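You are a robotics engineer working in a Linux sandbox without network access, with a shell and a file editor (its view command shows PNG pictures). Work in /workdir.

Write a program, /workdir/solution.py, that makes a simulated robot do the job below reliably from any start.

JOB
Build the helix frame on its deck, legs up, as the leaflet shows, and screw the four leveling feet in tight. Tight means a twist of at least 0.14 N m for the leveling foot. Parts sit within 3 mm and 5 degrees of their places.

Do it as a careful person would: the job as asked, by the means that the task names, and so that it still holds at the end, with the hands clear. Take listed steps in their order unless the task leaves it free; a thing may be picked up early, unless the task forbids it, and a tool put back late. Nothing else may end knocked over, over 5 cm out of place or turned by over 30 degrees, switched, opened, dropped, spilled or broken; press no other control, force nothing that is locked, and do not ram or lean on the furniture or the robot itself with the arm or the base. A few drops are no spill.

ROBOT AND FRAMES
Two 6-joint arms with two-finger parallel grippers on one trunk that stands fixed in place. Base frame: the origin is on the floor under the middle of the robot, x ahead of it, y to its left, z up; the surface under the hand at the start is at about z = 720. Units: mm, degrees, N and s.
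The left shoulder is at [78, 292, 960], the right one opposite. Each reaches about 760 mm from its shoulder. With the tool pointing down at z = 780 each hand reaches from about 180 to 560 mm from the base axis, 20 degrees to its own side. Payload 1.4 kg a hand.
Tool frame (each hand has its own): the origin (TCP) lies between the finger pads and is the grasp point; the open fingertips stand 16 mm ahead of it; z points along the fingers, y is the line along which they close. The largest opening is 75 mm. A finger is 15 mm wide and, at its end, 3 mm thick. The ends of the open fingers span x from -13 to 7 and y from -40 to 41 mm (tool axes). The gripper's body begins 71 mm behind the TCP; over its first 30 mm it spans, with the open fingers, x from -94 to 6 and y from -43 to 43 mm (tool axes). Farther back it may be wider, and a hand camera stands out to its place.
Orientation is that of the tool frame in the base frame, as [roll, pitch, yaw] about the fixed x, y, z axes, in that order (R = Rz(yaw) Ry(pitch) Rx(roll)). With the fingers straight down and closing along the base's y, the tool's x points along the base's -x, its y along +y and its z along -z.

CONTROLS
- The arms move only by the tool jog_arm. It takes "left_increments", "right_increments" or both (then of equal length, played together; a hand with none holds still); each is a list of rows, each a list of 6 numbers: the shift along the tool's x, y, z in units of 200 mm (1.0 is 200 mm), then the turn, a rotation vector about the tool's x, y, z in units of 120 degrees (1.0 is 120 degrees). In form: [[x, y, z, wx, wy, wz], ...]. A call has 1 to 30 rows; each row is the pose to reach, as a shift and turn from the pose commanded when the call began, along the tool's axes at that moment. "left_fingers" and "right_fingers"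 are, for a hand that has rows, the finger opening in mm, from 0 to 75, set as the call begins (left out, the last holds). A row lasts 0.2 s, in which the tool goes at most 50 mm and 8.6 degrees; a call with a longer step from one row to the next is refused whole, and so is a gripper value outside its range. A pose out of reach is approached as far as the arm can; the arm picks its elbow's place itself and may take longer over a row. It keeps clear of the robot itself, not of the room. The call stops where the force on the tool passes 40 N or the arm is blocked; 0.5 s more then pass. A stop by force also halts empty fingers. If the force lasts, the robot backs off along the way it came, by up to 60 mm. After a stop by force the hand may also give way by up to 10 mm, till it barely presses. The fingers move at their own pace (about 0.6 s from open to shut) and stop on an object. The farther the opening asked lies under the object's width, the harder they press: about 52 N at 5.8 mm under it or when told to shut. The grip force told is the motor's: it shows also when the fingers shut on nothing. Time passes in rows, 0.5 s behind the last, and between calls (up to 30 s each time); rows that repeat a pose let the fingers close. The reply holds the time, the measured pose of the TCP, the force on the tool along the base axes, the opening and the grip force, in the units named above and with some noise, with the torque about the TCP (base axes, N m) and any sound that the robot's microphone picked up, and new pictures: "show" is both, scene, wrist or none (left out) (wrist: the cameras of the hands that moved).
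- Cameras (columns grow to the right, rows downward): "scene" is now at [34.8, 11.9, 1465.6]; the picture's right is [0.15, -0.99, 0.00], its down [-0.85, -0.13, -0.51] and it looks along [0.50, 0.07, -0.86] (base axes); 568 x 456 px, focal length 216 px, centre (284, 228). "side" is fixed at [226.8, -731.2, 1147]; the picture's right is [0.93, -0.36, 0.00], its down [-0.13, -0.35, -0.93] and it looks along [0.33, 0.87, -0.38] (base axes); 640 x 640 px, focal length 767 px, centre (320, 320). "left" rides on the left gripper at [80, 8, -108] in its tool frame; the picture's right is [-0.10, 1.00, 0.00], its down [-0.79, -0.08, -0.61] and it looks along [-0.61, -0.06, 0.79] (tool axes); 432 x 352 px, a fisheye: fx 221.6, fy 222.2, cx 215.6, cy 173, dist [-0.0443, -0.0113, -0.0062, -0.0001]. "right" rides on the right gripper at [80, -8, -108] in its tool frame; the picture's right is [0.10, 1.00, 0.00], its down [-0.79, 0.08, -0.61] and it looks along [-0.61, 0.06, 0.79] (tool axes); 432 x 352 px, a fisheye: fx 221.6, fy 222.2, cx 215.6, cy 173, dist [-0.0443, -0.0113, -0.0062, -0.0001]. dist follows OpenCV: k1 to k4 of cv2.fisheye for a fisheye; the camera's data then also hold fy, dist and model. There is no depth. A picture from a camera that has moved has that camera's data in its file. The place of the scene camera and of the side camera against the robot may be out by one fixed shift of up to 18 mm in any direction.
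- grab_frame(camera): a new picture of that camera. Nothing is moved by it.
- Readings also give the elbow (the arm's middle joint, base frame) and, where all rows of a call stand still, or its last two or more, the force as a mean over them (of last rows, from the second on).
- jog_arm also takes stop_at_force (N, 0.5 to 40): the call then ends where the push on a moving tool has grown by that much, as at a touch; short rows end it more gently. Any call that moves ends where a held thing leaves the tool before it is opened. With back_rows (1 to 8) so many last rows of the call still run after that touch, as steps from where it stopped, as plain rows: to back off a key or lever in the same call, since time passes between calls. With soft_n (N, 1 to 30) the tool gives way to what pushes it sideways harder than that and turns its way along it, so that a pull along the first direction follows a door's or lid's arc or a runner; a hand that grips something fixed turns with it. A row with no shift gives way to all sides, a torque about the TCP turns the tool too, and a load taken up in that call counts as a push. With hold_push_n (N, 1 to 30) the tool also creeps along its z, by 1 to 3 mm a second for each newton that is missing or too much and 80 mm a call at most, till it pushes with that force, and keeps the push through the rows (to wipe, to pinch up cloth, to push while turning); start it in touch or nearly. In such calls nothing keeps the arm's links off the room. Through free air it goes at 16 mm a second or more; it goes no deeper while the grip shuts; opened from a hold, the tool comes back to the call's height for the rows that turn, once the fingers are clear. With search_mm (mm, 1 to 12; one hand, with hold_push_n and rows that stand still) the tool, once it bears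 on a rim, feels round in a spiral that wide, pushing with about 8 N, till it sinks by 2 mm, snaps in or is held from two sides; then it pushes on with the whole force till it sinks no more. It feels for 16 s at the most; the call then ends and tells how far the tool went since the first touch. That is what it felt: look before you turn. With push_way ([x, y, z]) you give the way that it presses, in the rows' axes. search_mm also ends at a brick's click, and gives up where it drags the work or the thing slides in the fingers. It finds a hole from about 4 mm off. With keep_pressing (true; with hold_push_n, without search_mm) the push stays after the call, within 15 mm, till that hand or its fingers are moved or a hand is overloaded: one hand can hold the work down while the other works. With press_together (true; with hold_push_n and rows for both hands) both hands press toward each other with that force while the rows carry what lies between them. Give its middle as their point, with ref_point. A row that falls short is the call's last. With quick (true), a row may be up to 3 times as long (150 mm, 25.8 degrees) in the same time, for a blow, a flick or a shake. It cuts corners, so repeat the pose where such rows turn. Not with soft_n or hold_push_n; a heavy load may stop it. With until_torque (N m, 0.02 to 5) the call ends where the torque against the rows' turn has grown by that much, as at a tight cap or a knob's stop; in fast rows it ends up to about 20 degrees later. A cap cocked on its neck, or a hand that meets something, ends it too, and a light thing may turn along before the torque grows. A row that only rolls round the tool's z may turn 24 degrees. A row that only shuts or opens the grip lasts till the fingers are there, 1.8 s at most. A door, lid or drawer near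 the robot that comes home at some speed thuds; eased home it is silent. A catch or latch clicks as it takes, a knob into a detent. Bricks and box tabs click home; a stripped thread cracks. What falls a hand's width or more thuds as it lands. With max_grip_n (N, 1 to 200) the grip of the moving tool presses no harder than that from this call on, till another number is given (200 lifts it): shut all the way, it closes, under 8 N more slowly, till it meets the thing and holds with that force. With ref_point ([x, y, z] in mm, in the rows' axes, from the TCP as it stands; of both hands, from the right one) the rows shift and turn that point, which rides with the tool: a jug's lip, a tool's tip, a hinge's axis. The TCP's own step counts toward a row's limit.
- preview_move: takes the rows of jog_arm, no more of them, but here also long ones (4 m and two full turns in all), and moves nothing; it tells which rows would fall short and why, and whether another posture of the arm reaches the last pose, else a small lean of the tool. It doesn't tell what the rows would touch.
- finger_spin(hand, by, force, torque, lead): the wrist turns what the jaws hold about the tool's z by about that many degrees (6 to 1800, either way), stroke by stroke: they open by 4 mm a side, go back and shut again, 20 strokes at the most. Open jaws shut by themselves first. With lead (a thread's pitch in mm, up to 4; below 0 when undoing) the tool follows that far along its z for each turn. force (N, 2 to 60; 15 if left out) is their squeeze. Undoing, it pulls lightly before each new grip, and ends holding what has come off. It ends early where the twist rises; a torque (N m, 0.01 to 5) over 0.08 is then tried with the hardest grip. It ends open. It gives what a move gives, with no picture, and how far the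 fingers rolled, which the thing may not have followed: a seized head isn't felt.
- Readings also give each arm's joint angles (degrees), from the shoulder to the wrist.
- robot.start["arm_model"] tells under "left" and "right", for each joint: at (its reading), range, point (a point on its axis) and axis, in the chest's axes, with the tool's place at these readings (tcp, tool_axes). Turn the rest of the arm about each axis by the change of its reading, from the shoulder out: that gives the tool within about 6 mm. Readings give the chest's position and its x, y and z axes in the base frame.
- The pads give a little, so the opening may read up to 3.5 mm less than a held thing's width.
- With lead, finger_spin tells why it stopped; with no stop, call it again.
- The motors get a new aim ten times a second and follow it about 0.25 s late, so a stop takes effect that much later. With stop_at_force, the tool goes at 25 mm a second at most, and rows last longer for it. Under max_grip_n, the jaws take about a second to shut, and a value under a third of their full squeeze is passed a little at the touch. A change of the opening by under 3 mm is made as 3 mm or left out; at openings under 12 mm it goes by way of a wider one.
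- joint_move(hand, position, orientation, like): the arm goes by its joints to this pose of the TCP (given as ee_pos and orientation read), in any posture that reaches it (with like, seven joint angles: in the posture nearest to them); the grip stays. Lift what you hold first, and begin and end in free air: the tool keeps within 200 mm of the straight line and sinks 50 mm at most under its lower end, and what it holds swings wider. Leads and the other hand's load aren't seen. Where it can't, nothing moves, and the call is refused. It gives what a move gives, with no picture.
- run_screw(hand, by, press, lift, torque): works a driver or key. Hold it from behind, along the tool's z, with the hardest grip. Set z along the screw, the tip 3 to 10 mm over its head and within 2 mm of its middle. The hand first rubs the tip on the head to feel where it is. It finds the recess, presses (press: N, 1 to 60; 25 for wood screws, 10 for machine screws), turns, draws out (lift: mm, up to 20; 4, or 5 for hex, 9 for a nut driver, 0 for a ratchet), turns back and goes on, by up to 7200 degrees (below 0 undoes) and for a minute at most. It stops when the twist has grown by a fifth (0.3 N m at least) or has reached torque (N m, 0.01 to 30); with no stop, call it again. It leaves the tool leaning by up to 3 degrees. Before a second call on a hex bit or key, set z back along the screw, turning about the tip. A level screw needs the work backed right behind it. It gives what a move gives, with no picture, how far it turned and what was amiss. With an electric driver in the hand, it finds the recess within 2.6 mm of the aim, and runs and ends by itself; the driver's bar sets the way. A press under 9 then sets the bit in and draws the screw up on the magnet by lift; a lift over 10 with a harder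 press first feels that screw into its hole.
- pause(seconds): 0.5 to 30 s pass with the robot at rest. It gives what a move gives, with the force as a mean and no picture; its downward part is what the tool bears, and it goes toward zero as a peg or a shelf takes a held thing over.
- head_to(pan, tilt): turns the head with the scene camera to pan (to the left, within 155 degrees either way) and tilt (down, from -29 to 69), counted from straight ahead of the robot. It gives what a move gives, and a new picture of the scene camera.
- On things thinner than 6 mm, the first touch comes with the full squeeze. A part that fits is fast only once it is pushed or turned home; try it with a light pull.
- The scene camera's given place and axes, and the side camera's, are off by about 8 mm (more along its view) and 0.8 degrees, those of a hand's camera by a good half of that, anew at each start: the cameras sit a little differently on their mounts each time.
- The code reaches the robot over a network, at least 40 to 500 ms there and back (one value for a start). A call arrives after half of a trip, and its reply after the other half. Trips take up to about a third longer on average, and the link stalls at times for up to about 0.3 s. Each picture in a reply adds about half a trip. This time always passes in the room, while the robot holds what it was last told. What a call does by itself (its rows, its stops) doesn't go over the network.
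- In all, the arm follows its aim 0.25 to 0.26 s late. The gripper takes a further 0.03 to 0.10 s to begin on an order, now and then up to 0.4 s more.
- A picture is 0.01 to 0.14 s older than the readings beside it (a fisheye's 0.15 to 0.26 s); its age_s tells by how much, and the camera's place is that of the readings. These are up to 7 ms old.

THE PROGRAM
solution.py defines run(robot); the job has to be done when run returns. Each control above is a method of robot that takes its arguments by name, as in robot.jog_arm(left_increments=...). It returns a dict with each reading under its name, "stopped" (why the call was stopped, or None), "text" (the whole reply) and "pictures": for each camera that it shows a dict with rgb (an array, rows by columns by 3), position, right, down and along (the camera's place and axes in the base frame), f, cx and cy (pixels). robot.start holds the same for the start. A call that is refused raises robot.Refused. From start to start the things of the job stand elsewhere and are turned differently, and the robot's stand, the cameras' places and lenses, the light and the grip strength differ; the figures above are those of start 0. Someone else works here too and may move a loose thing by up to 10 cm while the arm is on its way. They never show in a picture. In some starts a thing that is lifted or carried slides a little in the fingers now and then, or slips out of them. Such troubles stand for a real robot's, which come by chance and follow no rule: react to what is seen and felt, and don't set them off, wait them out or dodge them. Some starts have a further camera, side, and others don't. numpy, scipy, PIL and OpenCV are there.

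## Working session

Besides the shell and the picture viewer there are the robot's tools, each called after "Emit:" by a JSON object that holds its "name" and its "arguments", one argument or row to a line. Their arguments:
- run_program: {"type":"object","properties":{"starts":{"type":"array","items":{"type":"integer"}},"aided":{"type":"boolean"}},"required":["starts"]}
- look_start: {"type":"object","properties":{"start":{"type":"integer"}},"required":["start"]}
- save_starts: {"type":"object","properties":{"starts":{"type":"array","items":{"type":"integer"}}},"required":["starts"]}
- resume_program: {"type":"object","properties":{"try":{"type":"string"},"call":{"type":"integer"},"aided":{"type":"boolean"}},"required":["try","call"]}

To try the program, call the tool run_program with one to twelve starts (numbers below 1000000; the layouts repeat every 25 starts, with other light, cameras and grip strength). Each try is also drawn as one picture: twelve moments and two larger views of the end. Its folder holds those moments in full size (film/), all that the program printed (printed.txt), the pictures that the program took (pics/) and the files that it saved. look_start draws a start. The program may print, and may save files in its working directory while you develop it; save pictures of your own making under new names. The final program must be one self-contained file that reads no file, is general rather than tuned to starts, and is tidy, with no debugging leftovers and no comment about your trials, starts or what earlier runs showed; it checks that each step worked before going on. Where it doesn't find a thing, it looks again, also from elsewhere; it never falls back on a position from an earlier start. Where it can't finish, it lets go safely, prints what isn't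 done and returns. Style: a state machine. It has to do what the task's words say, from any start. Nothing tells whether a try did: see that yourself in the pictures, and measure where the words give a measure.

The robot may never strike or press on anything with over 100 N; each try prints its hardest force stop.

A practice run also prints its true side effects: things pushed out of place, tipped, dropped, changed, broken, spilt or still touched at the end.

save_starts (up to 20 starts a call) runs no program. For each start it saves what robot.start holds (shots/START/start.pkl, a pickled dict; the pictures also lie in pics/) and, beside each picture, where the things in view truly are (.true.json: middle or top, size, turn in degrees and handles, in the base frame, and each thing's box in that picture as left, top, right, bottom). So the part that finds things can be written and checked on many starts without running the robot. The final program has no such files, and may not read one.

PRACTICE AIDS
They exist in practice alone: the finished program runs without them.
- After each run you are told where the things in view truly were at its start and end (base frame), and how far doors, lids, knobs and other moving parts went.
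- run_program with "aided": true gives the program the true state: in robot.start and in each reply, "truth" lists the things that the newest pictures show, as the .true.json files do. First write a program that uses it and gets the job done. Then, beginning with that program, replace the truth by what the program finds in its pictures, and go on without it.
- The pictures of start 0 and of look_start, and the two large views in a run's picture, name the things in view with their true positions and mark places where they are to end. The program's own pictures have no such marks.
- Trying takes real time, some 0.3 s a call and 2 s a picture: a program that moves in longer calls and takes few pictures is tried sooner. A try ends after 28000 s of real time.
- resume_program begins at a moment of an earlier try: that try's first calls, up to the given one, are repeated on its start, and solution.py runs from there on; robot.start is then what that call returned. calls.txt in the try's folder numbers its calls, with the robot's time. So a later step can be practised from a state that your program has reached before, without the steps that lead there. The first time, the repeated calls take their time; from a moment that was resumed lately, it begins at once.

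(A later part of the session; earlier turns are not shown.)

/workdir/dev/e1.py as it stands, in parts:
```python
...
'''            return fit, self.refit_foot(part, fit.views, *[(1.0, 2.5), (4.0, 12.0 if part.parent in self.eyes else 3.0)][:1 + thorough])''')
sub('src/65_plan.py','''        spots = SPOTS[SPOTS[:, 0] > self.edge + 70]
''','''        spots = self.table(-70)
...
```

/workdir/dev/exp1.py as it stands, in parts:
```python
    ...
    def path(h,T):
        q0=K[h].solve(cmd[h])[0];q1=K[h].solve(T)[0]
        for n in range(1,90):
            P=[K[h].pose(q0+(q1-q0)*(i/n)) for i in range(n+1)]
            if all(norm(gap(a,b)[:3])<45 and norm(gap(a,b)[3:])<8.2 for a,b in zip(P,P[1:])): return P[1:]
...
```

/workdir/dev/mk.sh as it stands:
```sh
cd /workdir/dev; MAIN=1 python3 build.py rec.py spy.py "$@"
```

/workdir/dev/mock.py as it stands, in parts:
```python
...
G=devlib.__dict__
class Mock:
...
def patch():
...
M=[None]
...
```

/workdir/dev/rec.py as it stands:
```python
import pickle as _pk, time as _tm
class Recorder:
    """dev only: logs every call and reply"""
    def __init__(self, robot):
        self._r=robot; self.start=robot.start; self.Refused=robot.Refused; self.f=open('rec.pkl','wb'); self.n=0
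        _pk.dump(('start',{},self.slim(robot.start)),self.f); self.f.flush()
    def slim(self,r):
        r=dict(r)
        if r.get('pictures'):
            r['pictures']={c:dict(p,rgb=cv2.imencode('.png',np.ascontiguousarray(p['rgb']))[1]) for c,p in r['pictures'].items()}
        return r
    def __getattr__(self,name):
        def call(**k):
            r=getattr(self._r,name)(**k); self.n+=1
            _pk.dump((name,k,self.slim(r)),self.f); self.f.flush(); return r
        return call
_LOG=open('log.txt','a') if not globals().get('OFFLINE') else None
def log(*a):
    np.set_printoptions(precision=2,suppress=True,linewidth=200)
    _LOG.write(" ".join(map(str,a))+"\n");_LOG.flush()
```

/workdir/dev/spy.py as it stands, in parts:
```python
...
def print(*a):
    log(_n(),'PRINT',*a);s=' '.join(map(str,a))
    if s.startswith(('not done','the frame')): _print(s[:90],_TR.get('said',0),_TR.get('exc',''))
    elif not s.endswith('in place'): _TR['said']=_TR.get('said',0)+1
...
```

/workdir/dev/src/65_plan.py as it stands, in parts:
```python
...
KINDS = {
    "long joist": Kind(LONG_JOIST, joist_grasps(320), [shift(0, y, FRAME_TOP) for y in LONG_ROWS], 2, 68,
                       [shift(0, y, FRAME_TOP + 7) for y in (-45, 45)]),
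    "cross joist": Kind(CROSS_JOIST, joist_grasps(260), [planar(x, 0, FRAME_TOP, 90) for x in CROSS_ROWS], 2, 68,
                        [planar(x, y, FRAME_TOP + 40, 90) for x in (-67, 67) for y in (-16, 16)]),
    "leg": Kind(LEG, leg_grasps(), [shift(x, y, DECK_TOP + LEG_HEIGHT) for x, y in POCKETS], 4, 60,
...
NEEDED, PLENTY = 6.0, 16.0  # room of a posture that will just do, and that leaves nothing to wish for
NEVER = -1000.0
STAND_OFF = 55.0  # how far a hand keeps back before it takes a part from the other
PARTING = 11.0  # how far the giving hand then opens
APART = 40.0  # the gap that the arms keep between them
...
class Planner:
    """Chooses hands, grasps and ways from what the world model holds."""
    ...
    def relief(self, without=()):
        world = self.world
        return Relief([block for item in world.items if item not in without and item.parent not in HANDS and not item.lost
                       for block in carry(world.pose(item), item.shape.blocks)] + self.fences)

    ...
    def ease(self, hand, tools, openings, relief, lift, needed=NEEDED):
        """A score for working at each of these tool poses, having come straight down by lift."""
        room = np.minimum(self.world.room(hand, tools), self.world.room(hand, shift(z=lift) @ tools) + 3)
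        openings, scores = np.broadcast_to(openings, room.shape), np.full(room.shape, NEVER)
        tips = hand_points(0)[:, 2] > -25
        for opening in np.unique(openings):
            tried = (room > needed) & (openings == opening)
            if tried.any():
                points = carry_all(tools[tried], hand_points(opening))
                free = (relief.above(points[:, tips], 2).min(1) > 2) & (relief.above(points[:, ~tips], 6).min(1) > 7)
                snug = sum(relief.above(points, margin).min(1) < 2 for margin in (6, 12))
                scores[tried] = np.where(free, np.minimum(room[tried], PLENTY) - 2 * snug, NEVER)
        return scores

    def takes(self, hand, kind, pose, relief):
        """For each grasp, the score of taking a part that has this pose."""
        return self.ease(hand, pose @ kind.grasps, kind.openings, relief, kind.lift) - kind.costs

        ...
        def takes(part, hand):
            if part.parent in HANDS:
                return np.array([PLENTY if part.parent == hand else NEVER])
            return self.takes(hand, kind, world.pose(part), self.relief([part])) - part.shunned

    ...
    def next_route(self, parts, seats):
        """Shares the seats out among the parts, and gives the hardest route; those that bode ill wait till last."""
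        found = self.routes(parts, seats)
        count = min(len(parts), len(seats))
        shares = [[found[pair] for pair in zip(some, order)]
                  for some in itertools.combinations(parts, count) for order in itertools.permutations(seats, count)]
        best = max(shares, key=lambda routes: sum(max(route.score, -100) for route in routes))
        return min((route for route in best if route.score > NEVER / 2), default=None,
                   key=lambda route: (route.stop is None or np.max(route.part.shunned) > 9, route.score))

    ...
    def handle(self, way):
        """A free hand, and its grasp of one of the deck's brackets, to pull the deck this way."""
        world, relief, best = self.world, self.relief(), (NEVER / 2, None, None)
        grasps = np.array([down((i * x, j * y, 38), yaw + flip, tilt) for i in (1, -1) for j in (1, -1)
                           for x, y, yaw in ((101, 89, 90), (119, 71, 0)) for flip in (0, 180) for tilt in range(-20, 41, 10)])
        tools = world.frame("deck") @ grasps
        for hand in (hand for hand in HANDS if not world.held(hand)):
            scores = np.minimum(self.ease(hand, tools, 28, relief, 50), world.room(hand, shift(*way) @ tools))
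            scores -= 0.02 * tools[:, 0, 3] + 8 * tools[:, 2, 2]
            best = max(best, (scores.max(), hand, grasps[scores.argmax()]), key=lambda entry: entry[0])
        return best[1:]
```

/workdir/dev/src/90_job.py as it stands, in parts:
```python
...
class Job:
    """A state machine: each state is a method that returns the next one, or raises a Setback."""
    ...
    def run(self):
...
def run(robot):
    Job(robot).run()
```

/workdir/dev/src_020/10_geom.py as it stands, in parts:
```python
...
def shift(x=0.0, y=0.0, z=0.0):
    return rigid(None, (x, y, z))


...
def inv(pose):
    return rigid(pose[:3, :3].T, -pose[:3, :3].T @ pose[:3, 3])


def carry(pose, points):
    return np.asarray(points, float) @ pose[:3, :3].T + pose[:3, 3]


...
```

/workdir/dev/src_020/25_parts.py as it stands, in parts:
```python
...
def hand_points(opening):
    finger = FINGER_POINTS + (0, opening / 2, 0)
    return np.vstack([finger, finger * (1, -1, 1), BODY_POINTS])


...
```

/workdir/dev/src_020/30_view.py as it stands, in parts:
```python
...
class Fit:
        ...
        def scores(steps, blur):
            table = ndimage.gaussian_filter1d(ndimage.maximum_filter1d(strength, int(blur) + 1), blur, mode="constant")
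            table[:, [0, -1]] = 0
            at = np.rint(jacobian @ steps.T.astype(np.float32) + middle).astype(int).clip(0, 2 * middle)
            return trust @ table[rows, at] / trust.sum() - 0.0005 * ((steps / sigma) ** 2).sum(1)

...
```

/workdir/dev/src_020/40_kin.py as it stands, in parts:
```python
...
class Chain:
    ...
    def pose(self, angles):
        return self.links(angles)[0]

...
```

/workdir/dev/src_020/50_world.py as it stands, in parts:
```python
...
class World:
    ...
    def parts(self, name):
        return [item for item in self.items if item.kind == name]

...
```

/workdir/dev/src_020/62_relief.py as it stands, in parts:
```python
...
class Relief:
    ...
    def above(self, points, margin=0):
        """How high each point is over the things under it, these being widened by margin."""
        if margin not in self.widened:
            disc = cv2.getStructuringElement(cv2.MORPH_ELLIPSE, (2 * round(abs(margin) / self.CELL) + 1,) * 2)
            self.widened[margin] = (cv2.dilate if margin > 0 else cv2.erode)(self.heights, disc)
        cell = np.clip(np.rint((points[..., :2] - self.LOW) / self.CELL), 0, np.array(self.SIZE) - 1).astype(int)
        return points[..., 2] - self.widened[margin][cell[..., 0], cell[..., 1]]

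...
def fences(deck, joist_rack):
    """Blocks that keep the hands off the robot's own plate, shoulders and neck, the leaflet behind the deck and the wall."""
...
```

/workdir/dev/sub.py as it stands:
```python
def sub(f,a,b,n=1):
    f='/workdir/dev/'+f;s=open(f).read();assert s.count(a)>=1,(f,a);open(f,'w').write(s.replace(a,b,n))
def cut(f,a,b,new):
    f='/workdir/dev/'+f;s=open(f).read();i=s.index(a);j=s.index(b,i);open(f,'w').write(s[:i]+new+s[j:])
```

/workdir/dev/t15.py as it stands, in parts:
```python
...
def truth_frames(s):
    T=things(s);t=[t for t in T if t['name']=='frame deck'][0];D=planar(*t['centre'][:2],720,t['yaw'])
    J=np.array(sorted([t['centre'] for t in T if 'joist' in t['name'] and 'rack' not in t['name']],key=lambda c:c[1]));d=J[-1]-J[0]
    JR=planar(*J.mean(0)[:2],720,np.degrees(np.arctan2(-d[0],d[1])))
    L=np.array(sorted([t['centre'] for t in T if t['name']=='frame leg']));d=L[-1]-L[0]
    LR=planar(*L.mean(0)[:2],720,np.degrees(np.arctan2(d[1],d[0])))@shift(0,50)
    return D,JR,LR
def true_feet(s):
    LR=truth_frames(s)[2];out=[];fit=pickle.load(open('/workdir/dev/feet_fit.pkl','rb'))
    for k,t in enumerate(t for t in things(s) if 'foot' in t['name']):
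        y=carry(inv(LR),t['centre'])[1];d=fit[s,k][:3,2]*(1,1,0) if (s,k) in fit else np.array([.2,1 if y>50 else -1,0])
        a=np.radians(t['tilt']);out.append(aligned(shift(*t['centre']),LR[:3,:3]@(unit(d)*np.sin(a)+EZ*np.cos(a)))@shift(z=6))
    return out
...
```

```bash
cd /workdir/dev; cat build.py; cat mock.py; sed -n '/def draw_deck/,/def choose/p' src/90_job.py
```

```text
import sys,glob,os
skip=('90',) if len(sys.argv)>1 and not os.environ.get('MAIN') else ()
parts=[open(f).read().strip('\n') for f in sorted(glob.glob('/workdir/dev/src/*.py')) if os.path.basename(f)[:2] not in skip]
parts+=[open(f).read().strip('\n') for f in sys.argv[1:]]
open('/workdir/solution.py','w').write('\n\n\n'.join(parts)+'\n')
compile(open('/workdir/solution.py').read(),'solution.py','exec')
"""kinematic mock: perfect arms and perfect sight; checks row limits and collisions.  python3 mock.py LAYOUTS"""
from devlib import *
import devlib,time,types,traceback,t15
G=devlib.__dict__
class Mock:
    class Refused(Exception): pass
    def __init__(s,n):
        s.start=pickle.load(open(f'/workdir/shots/{n}/start.pkl','rb'));s.layout=n
        s.ch={h:Chain(s.start['arm_model'][h],np.array(s.start['chest position'])) for h in HANDS}
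        s.q={h:np.array(s.start[h+'_joint angles'])[JOINTS] for h in HANDS};s.op={h:75. for h in HANDS}
        s.P={h:s.ch[h].pose(s.q[h]) for h in HANDS};s.t=0;s.n=0;s.turned=0;s.tq=0;s.state='';s.hits={};s.pics=0;s.cpu=collections.Counter()
    def reply(s,show=None):
        r={'stopped':None,'text':'','clock':s.t,'pictures':{}};s.n+=1;s.t+=.8
        for h in HANDS:
            P=s.P[h];r.update({h+'_ee_pos':P[:3,3],h+'_orientation':to_euler(P[:3,:3]),h+'_joint angles':np.insert(s.q[h],2,0),h+'_opening':s.op[h],h+'_torque':[0,0,s.tq],h+'_contact_force':np.zeros(3),h+'_grasp_force':0})
        return r
    def check(s,h,qs):
        W=s.job.world
        if not s.job.planner.fences: return
        part=s.job.part
        R=s.job.planner.relief([part])
        for q in qs:
            T=W.tool(h,q);pts=carry(T,hand_points(s.op[h]));a=R.above(pts,-2).min()
            if a<-1 and s.state!='draw_deck' and (s.caller=='travel' or s.state not in('seat','let_go') and a<-12): s.hits[s.state+' hand']=min(s.hits.get(s.state+' hand',0),round(a))
            held=W.held(h)
            if held and s.caller=='travel':
                a=R.above(carry(T@held.pose,held.shape.skin),-2).min()
                if a<3: s.hits[s.state+' part']=min(s.hits.get(s.state+' part',9),round(a))
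            o=other(h);d=cKDTree(carry(W.tool(o,s.q[o]),hand_points(s.op[o]))).query(pts)[0].min()
            if d<15 and s.caller=='travel': s.hits[s.state+' arms']=min(s.hits.get(s.state+' arms',99),round(d))
    def joint_move(s,hand,position,orientation,like):
        s.q[hand]=np.array(like)[JOINTS];s.P[hand]=s.ch[hand].pose(s.q[hand]);s.t+=1;return s.reply()
    def grab_frame(s,camera): s.pics+=1;return s.reply()
    def head_to(s,**k): return s.reply()
    def pause(s,seconds): s.t+=seconds;return s.reply()
    def jog_arm(s,quick=False,show=None,**k):
        f=sys._getframe(2);s.caller=f.f_code.co_name;s.pics+=bool(show)
        for h in HANDS:
            rows=k.get(h+'_increments')
            if rows is None: continue
            assert 1<=len(rows)<=30
            P0=s.P[h];last=P0;qs=[]
            if h+'_fingers' in k:
                o=k[h+'_fingers'];assert 0<=o<=75,o
                if o==0:
                    part=s.job.part
                    if s.state=='draw_deck': o=9
                    else:
                        kind=KINDS[part.kind];T=inv(s.job.world.pose(part))@s.job.world.tool(h)
                        o=(kind.widths[np.linalg.norm(kind.grasps-T,axis=(1,2)).argmin()] or 28)-1
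                s.op[h]=o
            for r in rows:
                P=P0@rigid(rot(np.array(r[3:])*120),np.array(r[:3])*200);g=gap(last,P);m=3 if quick else 1
                assert norm(g[:3])<=50*m and norm(g[3:])<=8.6*m,g
                if s.state in('screw','spin','tighten') and s.op[h]<35: s.turned-=g[5]
                last=P;q,sp=s.ch[h].solve(P);qs.append(q);s.t+=.2
                if sp<0 or (q<s.ch[h].limits[:,0]).any() or (q>s.ch[h].limits[:,1]).any(): s.hits[s.state+' limit']=s.hits.get(s.state+' limit',0)+1;os.environ.get('V') and sys.stdout.write(f'{s.n} lim {h} {q} {sp:.0f} {P[:3,3]}\n')
            before=dict(s.hits);s.hits={};s.check(h,qs[::2])
            if s.hits and os.environ.get('V') and 'spin hand' not in s.hits: sys.stdout.write(f"{s.n} {h} {s.hits} {[sys._getframe(k).f_code.co_name for k in (2,3,4,5)]} from {P0[:3,3]} z{P0[:3,2]} to {last[:3,3]} z{last[:3,2]} other {s.P[other(h)][:3,3]} z{s.P[other(h)][:3,2]}\n")
            s.hits={**before,**s.hits};s.q[h]=qs[-1];s.P[h]=last
            s.tq=.6 if s.state in('screw','spin','tighten') and s.turned>1440 and s.op[h]<35 else 0
        return s.reply()
class FakeView:
    def __init__(s,camera,pose): s.camera,s.pose,s.open=camera,pose,None
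    def pixels(s,p):
        q=carry(inv(s.pose),p);return q[...,:2]/np.maximum(q[...,2:],1)
    def clear(s,px,m=None): return (abs(px[...,0])<1.1)&(px[...,1]>-.9)&(px[...,1]<.1)
def patch():
    def view(self,reply,camera): return FakeView(camera,self.frame(camera+' camera'))
    def measure(self,views,free=None,wide=False):
        return types.SimpleNamespace(sound=True,views=views,share=collections.defaultdict(lambda:1.),amount=collections.defaultdict(lambda:300.))
    World.view=view;World.measure=measure;World.accept=lambda s,f:f
    def locate(view,base,items,*a):
        W=M[0].job.world
        if M[0].n>20: return W.frame(base),1.
        return dict(zip(BASES,t15.truth_frames(M[0].layout)))[base],1.
    G['locate']=locate;G['table_edge']=lambda v,d:t15.EDGE[M[0].layout]
    G['find_feet']=lambda *a:[(p,1.) for p in t15.true_feet(M[0].layout)]
    def lying(v,r,c,sp):
        P=M[0].job.world.pose(M[0].job.part);t=np.degrees(np.arccos(P[2,2].clip(-1,1)))
        t=STABLE_TILTS[abs(STABLE_TILTS-t).argmin()];P=aligned(P,unit(P[:3,2]*(1,1,0)+1e-6*EX)*np.sin(np.radians(t))+EZ*np.cos(np.radians(t)))
        P[:3,3]=resting(r)(P[None,:3,3],P[None,:3,2])[0][0]
        return P,1.
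    G['fit_lying_foot']=lying
    G['fit_known_foot']=lambda v,p,*r:(p,1.)
    G['find_wood']=lambda w,part,*a:[(w.pose(part),1.)]
    G['fit_wood']=lambda w,part,v,p,s:(p,1.,1.)
    for name in 'survey take_stock draw_deck choose take hand_over bring seat let_go screw spin tighten finish lay_down study search recover'.split():
        def wrapit(o,name):
            def f(self):
                M[0].state=name
                if name=='screw': M[0].turned=0
                r=self.route
                if name=='take': M[0].txt+=f" {r.part.kind[0] if r.part.kind!='leg' else 'g'}{r.hand[0].upper()}{'d' if r.stop is None else 'p' if r.passed else 'r' if r.stop!=r.seat else ''}{r.score:.0f}"
                if name in('hand_over','lay_down'): M[0].txt+=name[0].upper()
                if name=='seat' and len(self.eyes)<2: M[0].txt+='!'
                t=time.process_time()
                try: return o(self)
                except Setback: raise
                except Exception: M[0].txt+=traceback.format_exc()[-700:];raise KeyboardInterrupt
                finally: M[0].cpu[name]+=time.process_time()-t
            return f
        setattr(Job,name,wrapit(getattr(Job,name),name))
M=[None]
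if __name__=='__main__':
    patch()
    for n in map(int,sys.argv[1:]):
        m=M[0]=Mock(n);m.txt='';said=[];G['print']=lambda *a:said.append(' '.join(map(str,a)))
        t=time.process_time();m.job=Job(m)
        try: m.job.run()
        except KeyboardInterrupt: pass
        sys.stdout.write(f"{n} t={m.t:.0f} calls={m.n} pics={m.pics} cpu={time.process_time()-t:.0f}{m.txt} {m.hits} {[(k,round(v)) for k,v in m.cpu.most_common(3)]} {[x for x in said if not x.endswith(('in place','anew')) and not x.startswith(BASES) and 'is built' not in x][:4]}\n");sys.stdout.flush()
    def draw_deck(self):
        """Pulls the deck by one of its brackets to where the arms reach all of it."""
        world, planner = self.world, self.planner
        way = planner.pull()
        hand, grasp = planner.handle(way)
        if hand is None or norm(way) < 25 + 10 * self.pulls or self.pulls > 2:
            return self.choose
        arm, beyond = self.arms[hand], way + np.clip(way / 2, -5, 5)
        self.approach(hand, shift(z=50) @ world.frame("deck") @ grasp, 28)
        if not self.look([hand], wide=True).sound:
            raise Setback("the deck is not where it was", self.survey)
        self.pulls += 1
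        arm.settle(world.frame("deck") @ grasp)
        arm.grip(0, max_grip_n=200)
        if abs(arm.opening - JOIST_WIDTH) < 3:
            start, hold = arm.tool, inv(arm.tool) @ world.frame("deck")
            lever = (start[:3, 3] - world.frame("deck")[:3, 3])[1]
            aside = shift(y=beyond[1]) @ start
            line = arm.line(aside, 4) + arm.line(nudge(start, np.r_[beyond, 0, 0, -0.022 * lever]), 5, aside)
            arm.play(arm.shaken(line, 1.0))
            arm.relax()
            world.place("deck", arm.tool @ hold, (5, 5, 1.5))
        arm.grip(28)
        arm.slide(shift(z=70) @ arm.tool, show=True)
        if not self.look([hand], wide=True).sound:
            raise Setback("the deck is not where it was pulled to", self.survey)
        return self.draw_deck

    def choose(self):
```

```bash
cd /workdir/dev; python3 build.py; (python3 mock.py $(seq 0 2 24) > /tmp/m1.txt 2>&1 &  python3 mock.py $(seq 1 2 23) > /tmp/m2.txt 2>&1; wait); cat /tmp/m1.txt /tmp/m2.txt | cut -c1-330
```

```text
0 t=1417 calls=659 pics=367 cpu=22 lL16 lL16 lL16 cL14 cL14 cL15 gL7 gR13 gR15 gR16 fL12 fR14 fR16 fR16 {} [('choose', 7), ('bring', 6), ('take', 2)] []
2 t=1395 calls=654 pics=363 cpu=21 lR14 lL16 lL16 cL5 cL15 cL16! gR13 gR16 gR16 gR16 fR6 fR14 fR16 fR16 {} [('choose', 6), ('bring', 6), ('spin', 2)] []
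4 t=1518 calls=691 pics=384 cpu=28 lL13 lL14 lL16 cLr6 cR16 cL15 cL16 gR13 gR16 gR16 gR16 fRp4H fRp4H fR7 fR16 {} [('choose', 9), ('bring', 5), ('hand_over', 3)] []
6 t=1383 calls=642 pics=355 cpu=23 lL16 lL16 lL16! cL12 cL16 cL16 gR10 gR16 gR16 gR16 fR14 fR16 fR16 fR16! {} [('choose', 7), ('bring', 6), ('spin', 2)] []
8 t=1504 calls=685 pics=378 cpu=28 lL14! lR15 lL16 cLr6 cR16 cL14 cL16 gR15 gR16 gR16 gR16 fRp4H fRp4H fR13 fR16 {} [('choose', 9), ('bring', 6), ('hand_over', 3)] []
10 t=1489 calls=690 pics=383 cpu=25 lR14 lL14 lL16 cL12 cL14 cL14! gR13 gR16 gR16 gR16 fRp4H fR14 fR14 fRd-19L fR14 {} [('choose', 8), ('bring', 6), ('study', 2)] []
12 t=1416 calls=654 pics=367 cpu=20 lL16 lL16 lL16 cL10 cL15 cL15 gR10 gR13 gR16 gR16 fR14 fR14 fR14 fR16 {} [('bring', 6), ('choose', 5), ('spin', 2)] []
14 t=1400 calls=647 pics=361 cpu=23 lL15 lL16 lL16 cL11 cL16 cL16 gR10 gR15! gR16 gR16 fR2 fR15 fR16 fR16 {} [('choose', 8), ('bring', 6), ('spin', 2)] []
16 t=1403 calls=645 pics=353 cpu=22 lL16 lL16 lL16! cL12 cL16 cL16 gR10 gR15! gR16 gR16 fRp3H fR12 fR13 fR16! {} [('choose', 6), ('bring', 5), ('spin', 2)] []
18 t=1409 calls=650 pics=361 cpu=21 lL16 lL16 lL16 cL14 cL16 cL16 gR10 gR15! gR16 gR16 fR12 fL12 fR14 fR14 {} [('choose', 7), ('bring', 5), ('spin', 2)] []
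20 t=1530 calls=718 pics=401 cpu=21 lLr-4 lR6 lL14 lL16 cLr6 cR15 cL13 cL14 gR13 gR15 gR10 gR16 fR10 fR13 fR15 fR16 {} [('bring', 6), ('choose', 6), ('take', 2)] []
22 t=1548 calls=699 pics=387 cpu=26 lR14 lL15 lL16! cLr6 cR16 cLr6 cR16 cL15 gR13 gR15 gR16 gR16 fRp2H fRp4H fR12 fR16 {} [('choose', 8), ('bring', 6), ('hand_over', 3)] []
24 t=1467 calls=676 pics=379 cpu=22 lL12 lL14 lL16! cLr6 cR16 cLr6 cR16 cL16 gR13 gR15 gR16 gR16 fR14 fR14 fR15 fR16 {} [('bring', 7), ('choose', 6), ('take', 2)] []
1 t=1620 calls=750 pics=413 cpu=27 lLr5 lR16 lL14 lL16 cLr1 cR11 cL14 cL14 gR13 gR15 gR10 gR16 fRp-0H fRp4H fR13 fR15 {} [('choose', 9), ('bring', 6), ('hand_over', 2)] []
3 t=1469 calls=689 pics=384 cpu=22 lR10 lL14 lL15 cLr6 cR15 cL13 cL15 gR8 gR13 gR16 gR16 fR10 fR10 fR16 fR16 {} [('bring', 6), ('choose', 6), ('spin', 2)] []
5 t=1497 calls=686 pics=382 cpu=26 lL16 lL16 lL16 cL14 cL15 cL15 gRr7 gL16 gR13 gR15 gR16 fRp4H fR10 fR15 fR16 {} [('choose', 8), ('bring', 7), ('take', 2)] []
7 t=1478 calls=684 pics=388 cpu=25 lL15 lL16 lL16 cLr6 cR16 cL15 cL15 gR13 gR16 gR16 gR16 fR14 fR14 fR14 fRd-19L fR14 {} [('choose', 8), ('bring', 7), ('study', 2)] []
9 t=1481 calls=685 pics=375 cpu=24 lR14 lL15 lL16 cL12 cL14 cL15! gR13 gR16 gR16 gR16 fRp2H fR15 fR16 fR16 {} [('choose', 7), ('bring', 6), ('spin', 2)] []
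11 t=1426 calls=663 pics=370 cpu=21 lL14 lL14! lL16 cLr6 cR16 cL14 cL16 gR15 gR16 gR16 gR16 fR13 fR14 fR15 fR16 {} [('bring', 6), ('choose', 5), ('take', 2)] []
13 t=1471 calls=686 pics=379 cpu=23 lL12 lL16 lL16 cL10 cL13 cL15 gR10 gR16 gR16 gR16 fRp4H fR12 fR14 fR15 {} [('choose', 6), ('bring', 5), ('spin', 2)] []
15 t=1390 calls=647 pics=386 cpu=23 lL14 lL16 lL16 cLr3 cR12 cL14 cL15 gR8 gR13 gR16 gR16 fR14 fR16 fR16 {} [('choose', 7), ('bring', 5), ('study', 3)] ['no foot can be taken', 'no foot can be taken', 'no foot can be taken', 'no foot can be taken']
17 t=1524 calls=693 pics=384 cpu=26 lL15 lL16 lL16 cLr6 cR16 cL15 cL15 gR10 gR13 gR16 gR16 fRp4H fRp4H fR14 fR14 {} [('choose', 8), ('bring', 6), ('hand_over', 3)] []
19 t=1485 calls=684 pics=388 cpu=25 lL14 lL15 lL16 cLr6 cR16 cL15 cL16 gR13 gR15 gR16 gR16 fR14 fR15 fR16 fRd-19L fR14 {} [('choose', 8), ('bring', 7), ('take', 2)] []
21 t=1471 calls=691 pics=384 cpu=24 lR15 lL15 lL16 cLr4 cR14 cL14 cL14 gR13 gR16 gR16 gR16 fRp2H fR16 fR16 fR16 {} [('bring', 7), ('choose', 7), ('take', 2)] []
23 t=1449 calls=661 pics=365 cpu=25 lL12 lL16 lL16 cL15 cL16 cL16 gR9 gR13! gR16 gR16 fRp4H fR12 fR14 fR14 {} [('choose', 8), ('bring', 6), ('spin', 2)] []
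```

```bash
cd /workdir/dev; cat t15.py | head -60; python3 - <<'EOF'
from devlib import *
import t15
for n in (15,):
    fr=t15.truth_frames(n)
    for p in t15.true_feet(n):
        q=inv(fr[2])@p
        print(n,np.round(p[:3,3],1),np.round(q[:3,3],1),np.round(p[:3,2],2))
EOF
ls /workdir/runs | awk -F_start '{ if ($2%25==15) print $0 }'
```

```text
from devlib import *
import time
EDGE=[266,334,190,326,214,298,210,270,190,246,202,206,250,246,274,326,242,270,206,246,358,182,262,218,274]
def truth_frames(s):
    T=things(s);t=[t for t in T if t['name']=='frame deck'][0];D=planar(*t['centre'][:2],720,t['yaw'])
    J=np.array(sorted([t['centre'] for t in T if 'joist' in t['name'] and 'rack' not in t['name']],key=lambda c:c[1]));d=J[-1]-J[0]
    JR=planar(*J.mean(0)[:2],720,np.degrees(np.arctan2(-d[0],d[1])))
    L=np.array(sorted([t['centre'] for t in T if t['name']=='frame leg']));d=L[-1]-L[0]
    LR=planar(*L.mean(0)[:2],720,np.degrees(np.arctan2(d[1],d[0])))@shift(0,50)
    return D,JR,LR
def true_feet(s):
    LR=truth_frames(s)[2];out=[];fit=pickle.load(open('/workdir/dev/feet_fit.pkl','rb'))
    for k,t in enumerate(t for t in things(s) if 'foot' in t['name']):
        y=carry(inv(LR),t['centre'])[1];d=fit[s,k][:3,2]*(1,1,0) if (s,k) in fit else np.array([.2,1 if y>50 else -1,0])
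        a=np.radians(t['tilt']);out.append(aligned(shift(*t['centre']),LR[:3,:3]@(unit(d)*np.sin(a)+EZ*np.cos(a)))@shift(z=6))
    return out
def setup(s,dx=0,dy=0):
    W=World(pickle.load(open(f'/workdir/shots/{s}/start.pkl','rb')));D,JR,LR=truth_frames(s)
    W.place('deck',shift(dx,dy)@D);W.place('joist rack',JR);W.place('leg rack',LR)
    W.items=[Item('deck',DECK,'deck',np.eye(4)),Item('rack',JOIST_RACK,'joist rack',np.eye(4)),Item('rack',LEG_RACK,'leg rack',np.eye(4))]
    W.items+=[Item(k,KINDS[k].shape,'joist rack',b) for k,b in JOIST_BERTHS]+[Item('leg',LEG,'leg rack',b) for b in LEG_BERTHS]
    for t in things(s):
        if 'foot' in t['name']:
            P=planar(*t['centre'],t['yaw']*1.0)@turn(y=t['tilt'])
            W.items.append(Item('foot',FOOT,'table',shift(z=-TABLE)@P@shift(z=6 if t['tilt']!=48 else 3)))
    P=Planner(W);P.fences=fences(D,JR);return W,P,D
def simulate(W,P):
    out=[]
    for name,kind in KINDS.items():
        parts=[i for i in W.items if i.kind==name];seats=list(range(len(kind.seats)));txt=''
        while parts:
            r=P.next_route(parts,seats)
            if r is None: txt+=f' FAIL{len(parts)}';break
            txt+=f" {r.hand[0].upper()}{'p' if r.passed else 'r' if r.stop!=r.seat else ''}{r.score:.0f}"
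            r.part.parent,r.part.pose='deck',kind.seats[r.seat];parts.remove(r.part);seats.remove(r.seat)
        out.append(txt)
    return '|'.join(out)
def strokes(W):
    out=[]
    for S in KINDS['foot'].seats:
        T=np.array([W.frame('deck')@S@head_grasp(y,0) for y in range(0,360,10)])
        out.append(max((W.room(h,T)>7).sum()*10 for h in HANDS))
    return out
if __name__=='__main__':
  for s in map(int,sys.argv[1:]):
    D=truth_frames(s)[0];dx=min(0,max(EDGE[s]+105,370)-D[0,3]);t=time.time()
    W,P,D=setup(s,dx);print(s,D[:2,3].round(),int(dx),simulate(W,P),strokes(W),round(time.time()-t))
15 [ 498. -215.  745.] [-13.6  98.   25. ] [0. 0. 1.]
15 [ 438. -319.  745.] [-79.4  -2.4  25. ] [0. 0. 1.]
15 [ 501. -295.  745.] [-15.1  18.   25. ] [0. 0. 1.]
15 [ 635. -221.  745.] [122.9  84.2  25. ] [0. 0. 1.]
019_start115
```

```bash
cd /workdir/dev; cat > /tmp/d.py <<'EOF'
import sys; sys.path.insert(0,'/workdir/dev')
from mock import *
patch()
om=Job.move
def mv(self,part,pose):
    b=self.world.pose(part);om(self,part,pose);sys.stdout.write(f'{np.round(b[:3,3],1)} {np.round(b[:3,2],2)} -> {np.round(pose[:3,3],1)} {np.round(pose[:3,2],2)}\n') if M[0].state=='study' else None
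Job.move=mv
m=M[0]=Mock(15);m.txt='';G['print']=lambda *a:None
m.job=Job(m);m.job.run();print(m.txt)
EOF
python3 /tmp/d.py | head -20; grep -n "find_feet\|== take.*foot\|examine" /workdir/runs/019_start115/log.txt | cut -c1-260; cat src/62_relief.py
```

```text
[ 498. -215.  745.] [0. 0. 1.] -> [ 498.  -215.   744.8] [0. 0. 1.]
[ 438. -319.  745.] [0. 0. 1.] -> [ 438.  -319.   744.8] [0. 0. 1.]
[ 501. -295.  745.] [0. 0. 1.] -> [ 501.  -295.   744.8] [0. 0. 1.]
[ 635. -221.  745.] [0. 0. 1.] -> [ 635.  -221.   744.8] [0. 0. 1.]
[ 635.  -221.   744.8] [0. 0. 1.] -> [ 635.  -221.   744.8] [0. 0. 1.]
[ 635.  -221.   744.8] [0. 0. 1.] -> [ 635.  -221.   744.8] [0. 0. 1.]
[ 635.  -221.   744.8] [0. 0. 1.] -> [ 635.  -221.   744.8] [0. 0. 1.]
 lL14 lL16 lL16 cLr3 cR12 cL14 cL15 gR8 gR13 gR16 gR16 fR14 fR16 fR16
15:    find_feet 5 [517.7 -248.9 732.9] 190 1.25[442.1 -317.4 744.8] 1.11[503.8 -293.4 744.8] 1.03[500.6 -213.5 744.8] 1.02[637.5 -218.9 744.8] 0.50[404.2 -96.6 752.4] 0.39[374.2 -278.8 740.1] 0.36[402.0 -294.1 742.9]
277:245 == take t=649 cpu=55 tries=0.25 foot right seat 2 stop 2 passed False score 14.2 grasp 1178 w30.0 [0.0 0.5 -0.9 -0.0 -4.2 10.3] axis [-0.0 0.0 1.0]
369:351 == take t=910 cpu=62 tries=0.25 foot right seat 1 stop 1 passed False score 6.5 grasp 211 w30.0 [0.4 0.4 -0.9 -4.8 -4.8 8.8] axis [0.0 0.0 1.0]
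446:425 == take t=1086 cpu=68 tries=0.25 foot right seat 3 stop 3 passed False score 11.1 grasp 18 w30.0 [0.7 0.0 -0.7 -8.8 0.0 6.7] axis [-0.0 0.0 1.0]
536:545 == take t=1393 cpu=75 tries=0.25 foot right seat 0 stop 0 passed False score 16.3 grasp 402 w30.0 [0.0 0.0 -1.0 -0.0 -1.5 11.0] axis [-0.0 -0.0 1.0]
# ---------------------------------------------------------------- obstacles

class Relief:
    """The height of whatever stands on each spot of the table."""

    LOW, CELL, SIZE = np.array([-100.0, -850.0]), 2.0, (550, 850)

    def __init__(self, blocks):
        self.heights = np.full(self.SIZE, TABLE, np.float32)
        self.widened = {0: self.heights}
        for block in sorted(blocks, key=lambda block: block[:, 2].max()):
            outline = np.rint((block[:, 1::-1] - self.LOW[::-1]) * 16 / self.CELL).astype(np.int32)
            cv2.fillConvexPoly(self.heights, cv2.convexHull(outline), float(block[:, 2].max()), shift=4)

    def above(self, points, margin=0):
        """How high each point is over the things under it, these being widened by margin."""
        if margin not in self.widened:
            disc = cv2.getStructuringElement(cv2.MORPH_ELLIPSE, (2 * round(abs(margin) / self.CELL) + 1,) * 2)
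            self.widened[margin] = (cv2.dilate if margin > 0 else cv2.erode)(self.heights, disc)
        cell = np.clip(np.rint((points[..., :2] - self.LOW) / self.CELL), 0, np.array(self.SIZE) - 1).astype(int)
        return points[..., 2] - self.widened[margin][cell[..., 0], cell[..., 1]]

    def shows(self, eyes, points):
        """Whether nothing stands between eyes and what lies just over these points."""
        rays = eyes - points
        shares = np.geomspace(0.05, 0.7, 24).reshape(-1, *[1] * rays.ndim)
        return self.above(points + 12 * EZ + shares * rays).min(0) > 0


def fences(deck, joist_rack):
    """Blocks that keep the hands off the robot's own plate, shoulders and neck, the leaflet behind the deck and the wall."""
    back = carry(deck, DECK.blocks[0])[:, 0].max() + 28
    left = carry(joist_rack, JOIST_RACK.blocks[0])[:, 1].max() + 90
    boxes = [box((-100, 145), span(0, 820), (TABLE, 865)), box((-100, 1000), (max(left, 440), 850), (TABLE, 1500))]
    boxes += [box((-100, 120), span(y, 120), (TABLE, 1050)) for y in (-300, 300)] + [box((-100, 100), span(0, 240), (TABLE, 1500))]
    boxes += [box((back + 0.4 * h, 1000), span(deck[1, 3] - 30, 520), (TABLE, TABLE + h + 20)) for h in range(0, 280, 20)]
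    return [corners(block) for block in boxes]
```

```bash
cd /workdir/dev; cat > /tmp/d.py <<'EOF'
import sys; sys.path.insert(0,'/workdir/dev')
from mock import *
patch()
on=Planner.next_route
def nr(self,parts,seats):
    if parts[0].kind=='foot':
        pickle.dump((self.world.mean,),open('/tmp/w.pkl','wb'))
        W=self.world;kind=KINDS['foot']
        f=max(parts,key=lambda p:W.pose(p)[0,3]);R=self.relief([f])
        sys.stdout.write(str([np.round(b.min(0)).tolist()+np.round(b.max(0)).tolist() for b in self.fences[5:8]])+'\n')
        for dz in (0,.3,1):
          for dx in (0,-3,3):
            P=shift(dx,0,dz)@W.pose(f);s=self.takes('right',kind,P,R)
            room=np.minimum(W.room('right',P@kind.grasps),W.room('right',shift(z=kind.lift)@P@kind.grasps)+3)
            sys.stdout.write(f'{dx} {dz} {s.max():.1f} n{(s>-500).sum()} room>6: {(room>6).sum()} room>2 {(room>2).sum()}\n')
        P=W.pose(f);room=np.minimum(W.room('right',P@kind.grasps),W.room('right',shift(z=kind.lift)@P@kind.grasps)+3)
        tips=hand_points(0)[:,2]>-25
        for g in np.flatnonzero(room>6):
            T=P@kind.grasps[g];pts=carry(T,hand_points(kind.openings[g]));a=R.above(pts[tips],2).min();b=R.above(pts[~tips],6).min()
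            if a>-3 and b>-25: sys.stdout.write(f'g{g} w{kind.widths[g]} z{np.round(T[:3,2],2)} x{np.round(T[:3,0],2)} room {room[g]:.1f} tips {a:.1f} body {b:.1f} at {np.round(pts[~tips][R.above(pts[~tips],6).argmin()])}\n')
        raise KeyboardInterrupt
    return on(self,parts,seats)
Planner.next_route=nr
m=M[0]=Mock(15);m.txt='';G['print']=lambda *a:None
m.job=Job(m)
try: m.job.run()
except KeyboardInterrupt: pass
EOF
python3 /tmp/d.py | head -70
```

```text
[[741.0, -314.0, 720.0, 1000.0, 206.0, 740.0], [749.0, -314.0, 720.0, 1000.0, 206.0, 760.0], [757.0, -314.0, 720.0, 1000.0, 206.0, 780.0]]
0 0 -1000.0 n0 room>6: 110 room>2 130
-3 0 -1000.0 n0 room>6: 112 room>2 129
3 0 3.2 n4 room>6: 108 room>2 131
0 0.3 7.0 n7 room>6: 110 room>2 130
-3 0.3 7.0 n5 room>6: 112 room>2 129
3 0.3 7.0 n8 room>6: 108 room>2 131
0 1 7.0 n7 room>6: 110 room>2 130
-3 1 7.0 n5 room>6: 112 room>2 129
3 1 7.0 n8 room>6: 108 room>2 131
g55 w0.0 z[ 0.5   0.03 -0.87] x[-0.86 -0.05 -0.5 ] room 22.9 tips -1.5 body 37.2 at [ 483. -230.  789.]
g56 w0.0 z[ 0.5   0.03 -0.87] x[-0.86 -0.05 -0.5 ] room 23.8 tips 2.0 body 40.7 at [ 480. -206.  792.]
g120 w0.0 z[ 0.47  0.16 -0.87] x[-0.82 -0.27 -0.5 ] room 22.2 tips -1.5 body 37.2 at [ 498. -291.  789.]
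g121 w0.0 z[ 0.47  0.16 -0.87] x[-0.82 -0.27 -0.5 ] room 23.1 tips 2.0 body 40.7 at [ 496. -292.  792.]
g185 w0.0 z[ 0.42  0.27 -0.87] x[-0.72 -0.48 -0.5 ] room 18.4 tips -1.5 body 37.2 at [ 508. -304.  789.]
g186 w0.0 z[ 0.42  0.27 -0.87] x[-0.72 -0.48 -0.5 ] room 19.2 tips 2.0 body 40.7 at [ 506. -305.  792.]
g211 w30.0 z[ 0.33  0.37 -0.87] x[-0.58 -0.65 -0.5 ] room 10.8 tips 2.0 body 34.9 at [ 633. -257.  777.]
g212 w30.0 z[ 0.33  0.37 -0.87] x[-0.58 -0.65 -0.5 ] room 10.8 tips -2.4 body 34.9 at [ 631. -255.  777.]
g213 w30.0 z[ 0.47  0.53 -0.71] x[-0.47 -0.53 -0.71] room 32.9 tips -0.4 body 2.4 at [ 550. -352.  744.]
g214 w30.0 z[ 0.47  0.53 -0.71] x[-0.47 -0.53 -0.71] room 32.9 tips -0.4 body 2.4 at [ 550. -352.  744.]
g250 w0.0 z[ 0.33  0.37 -0.87] x[-0.58 -0.65 -0.5 ] room 11.5 tips 2.0 body 39.2 at [ 630. -258.  781.]
g251 w0.0 z[ 0.33  0.37 -0.87] x[-0.58 -0.65 -0.5 ] room 12.1 tips 2.0 body 42.7 at [ 629. -260.  785.]
g278 w30.0 z[ 0.32  0.63 -0.71] x[-0.32 -0.63 -0.71] room 16.8 tips 9.2 body 2.4 at [ 587. -370.  744.]
g279 w30.0 z[ 0.32  0.63 -0.71] x[-0.32 -0.63 -0.71] room 16.8 tips 7.3 body 2.4 at [ 587. -370.  744.]
g1550 w0.0 z[ 0.49 -0.1  -0.87] x[-0.85  0.18 -0.5 ] room 20.3 tips -1.5 body 37.2 at [ 481. -214.  789.]
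g1551 w0.0 z[ 0.49 -0.1  -0.87] x[-0.85  0.18 -0.5 ] room 21.1 tips 2.0 body 40.7 at [ 480. -213.  792.]
```

Emit:
{"name": "look_start", "arguments": {
  "start": 15
}}

```text
clock: 0.0
left_ee_pos: [266.8, 451.3, 990.3]
left_orientation: [179.4, -0.8, -179.9]
left_contact_force: [0.1, 0.9, 0.3]
left_torque: [0.04, 0.03, 0.03]
left_opening: 75.0
left_grasp_force: 0.0
left_joint angles: [-30.6, 4.9, 0.0, 97.4, 78.1, 90.9, -30.5]
left_elbow: [96.0, 322.1, 1223.1]
right_ee_pos: [254.2, -471.4, 1015.3]
right_orientation: [-178.9, -0.1, 179.9]
right_contact_force: [0.4, -0.7, 0.7]
right_torque: [0.02, 0.0, 0.02]
right_opening: 75.0
right_grasp_force: 0.0
right_joint angles: [-35.3, 4.6, 0.0, 91.8, 83.1, 90.9, -35.1]
right_elbow: [94.0, -323.9, 1223.1]
chest position: [-0.2, -0.0, 960.1]
chest axes: [[1.0, 0.0, 0.0], [0.0, 1.0, 0.0], [0.0, 0.0, 1.0]]
head pan, tilt: [-5.3, 54.8]
pictures: runs/021_start15/pics/000_scene.png, runs/021_start15/pics/000_right.png, runs/021_start15/pics/000_left.png, runs/021_start15/pics/000_side.png
```

```bash
cd /workdir/dev; cat > /tmp/e.py <<'EOF'
import sys; sys.path.insert(0,'/workdir/dev')
from sub import *
P='src/65_plan.py'
sub(P,'''                free = (relief.above(points[:, tips], 2).min(1) > 2) & (relief.above(points[:, ~tips], 6).min(1) > 7)
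                snug = sum(relief.above(points, margin).min(1) < 2 for margin in (6, 12))
                scores[tried] = np.where(free, np.minimum(room[tried], PLENTY) - 2 * snug, NEVER)
''','''                lack = np.maximum(2 - relief.above(points[:, tips], 2).min(1), 3.5 - relief.above(points[:, ~tips], 6).min(1) / 2)
                snug = sum(relief.above(points, margin).min(1) < 2 for margin in (6, 12))
                scores[tried] = np.where(lack < 3, np.minimum(room[tried], PLENTY) - 2 * snug - (GRAZE + 4 * lack) * (lack >= 0), NEVER)
''')
sub(P,'''NEVER = -1000.0
''','''NEVER = -1000.0
GRAZE = 50.0  # the cost of a pose in which the hand may brush something
''')
sub(P,'key=lambda route: (route.stop is None or np.max(route.part.shunned) > 9, route.score))','key=lambda route: (route.stop is None or route.score < -GRAZE / 2 or np.max(route.part.shunned) > 9, route.score))')
sub(P,'(NEVER / 2, None, None)','(-GRAZE / 2, None, None)')
EOF
python3 /tmp/e.py; cp /tmp/m1.txt /tmp/m1o.txt; cp /tmp/m2.txt /tmp/m2o.txt; python3 build.py; (python3 mock.py $(seq 0 2 24) > /tmp/m1.txt 2>&1 &  python3 mock.py $(seq 1 2 23) > /tmp/m2.txt 2>&1; wait); f(){ sed -E 's/cpu=[0-9]+//; s/\[\(.*\)\]//' $1; }; diff <(f /tmp/m1o.txt) <(f /tmp/m1.txt); diff <(f /tmp/m2o.txt) <(f /tmp/m2.txt)
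```

```text
3c3
< 4 t=1518 calls=691 pics=384  lL13 lL14 lL16 cLr6 cR16 cL15 cL16 gR13 gR16 gR16 gR16 fRp4H fRp4H fR7 fR16 {}  []
---
> 4 t=1518 calls=692 pics=384  lL13 lL14 lL16 cLr6 cR16 cL15 cL16 gR13 gR16 gR16 gR16 fRp4H fRp4H fR7 fR16 {}  []
6c6
< 10 t=1489 calls=690 pics=383  lR14 lL14 lL16 cL12 cL14 cL14! gR13 gR16 gR16 gR16 fRp4H fR14 fR14 fRd-19L fR14 {}  []
---
> 10 t=1491 calls=690 pics=383  lR14 lL14 lL16 cL12 cL14 cL14! gR13 gR16 gR16 gR16 fRp4H fR14 fR14 fRd-19L fR14 {}  []
5c5
< 9 t=1481 calls=685 pics=375  lR14 lL15 lL16 cL12 cL14 cL15! gR13 gR16 gR16 gR16 fRp2H fR15 fR16 fR16 {}  []
---
> 9 t=1483 calls=686 pics=375  lR14 lL15 lL16 cL12 cL14 cL15! gR13 gR16 gR16 gR16 fRp2H fR15 fR16 fR16 {}  []
7,9c7,9
< 13 t=1471 calls=686 pics=379  lL12 lL16 lL16 cL10 cL13 cL15 gR10 gR16 gR16 gR16 fRp4H fR12 fR14 fR15 {}  []
< 15 t=1390 calls=647 pics=386  lL14 lL16 lL16 cLr3 cR12 cL14 cL15 gR8 gR13 gR16 gR16 fR14 fR16 fR16 {}  ['no foot can be taken', 'no foot can be taken', 'no foot can be taken', 'no foot can be taken']
< 17 t=1524 calls=693 pics=384  lL15 lL16 lL16 cLr6 cR16 cL15 cL15 gR10 gR13 gR16 gR16 fRp4H fRp4H fR14 fR14 {}  []
---
> 13 t=1469 calls=686 pics=379  lL12 lL16 lL16 cL10 cL13 cL15 gR10 gR16 gR16 gR16 fRp4H fR12 fR14 fR15 {}  []
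> 15 t=1508 calls=711 pics=396  lL14 lL16 lL16 cLr3 cR12 cL14 cL15 gR8 gR13 gR16 gR16 fR14 fR16 fR16 fR-50 {}  []
> 17 t=1531 calls=692 pics=384  lL15 lL16 lL16 cLr6 cR16 cL15 cL15 gR10 gR13 gR16 gR16 fRp4H fRp4H fR14 fR14 {}  []
11,12c11,12
< 21 t=1471 calls=691 pics=384  lR15 lL15 lL16 cLr4 cR14 cL14 cL14 gR13 gR16 gR16 gR16 fRp2H fR16 fR16 fR16 {}  []
< 23 t=1449 calls=661 pics=365  lL12 lL16 lL16 cL15 cL16 cL16 gR9 gR13! gR16 gR16 fRp4H fR12 fR14 fR14 {}  []
---
> 21 t=1472 calls=692 pics=384  lR15 lL15 lL16 cLr4 cR14 cL14 cL14 gR13 gR16 gR16 gR16 fRp2H fR16 fR16 fR16 {}  []
> 23 t=1445 calls=660 pics=365  lL12 lL16 lL16 cL15 cL16 cL16 gR9 gR13! gR16 gR16 fRp4H fR12 fR14 fR14 {}  []
```

```bash
cd /workdir/dev; rm -rf src_022; cp -r src src_022; sh mk.sh
```

```text
(no output)
```

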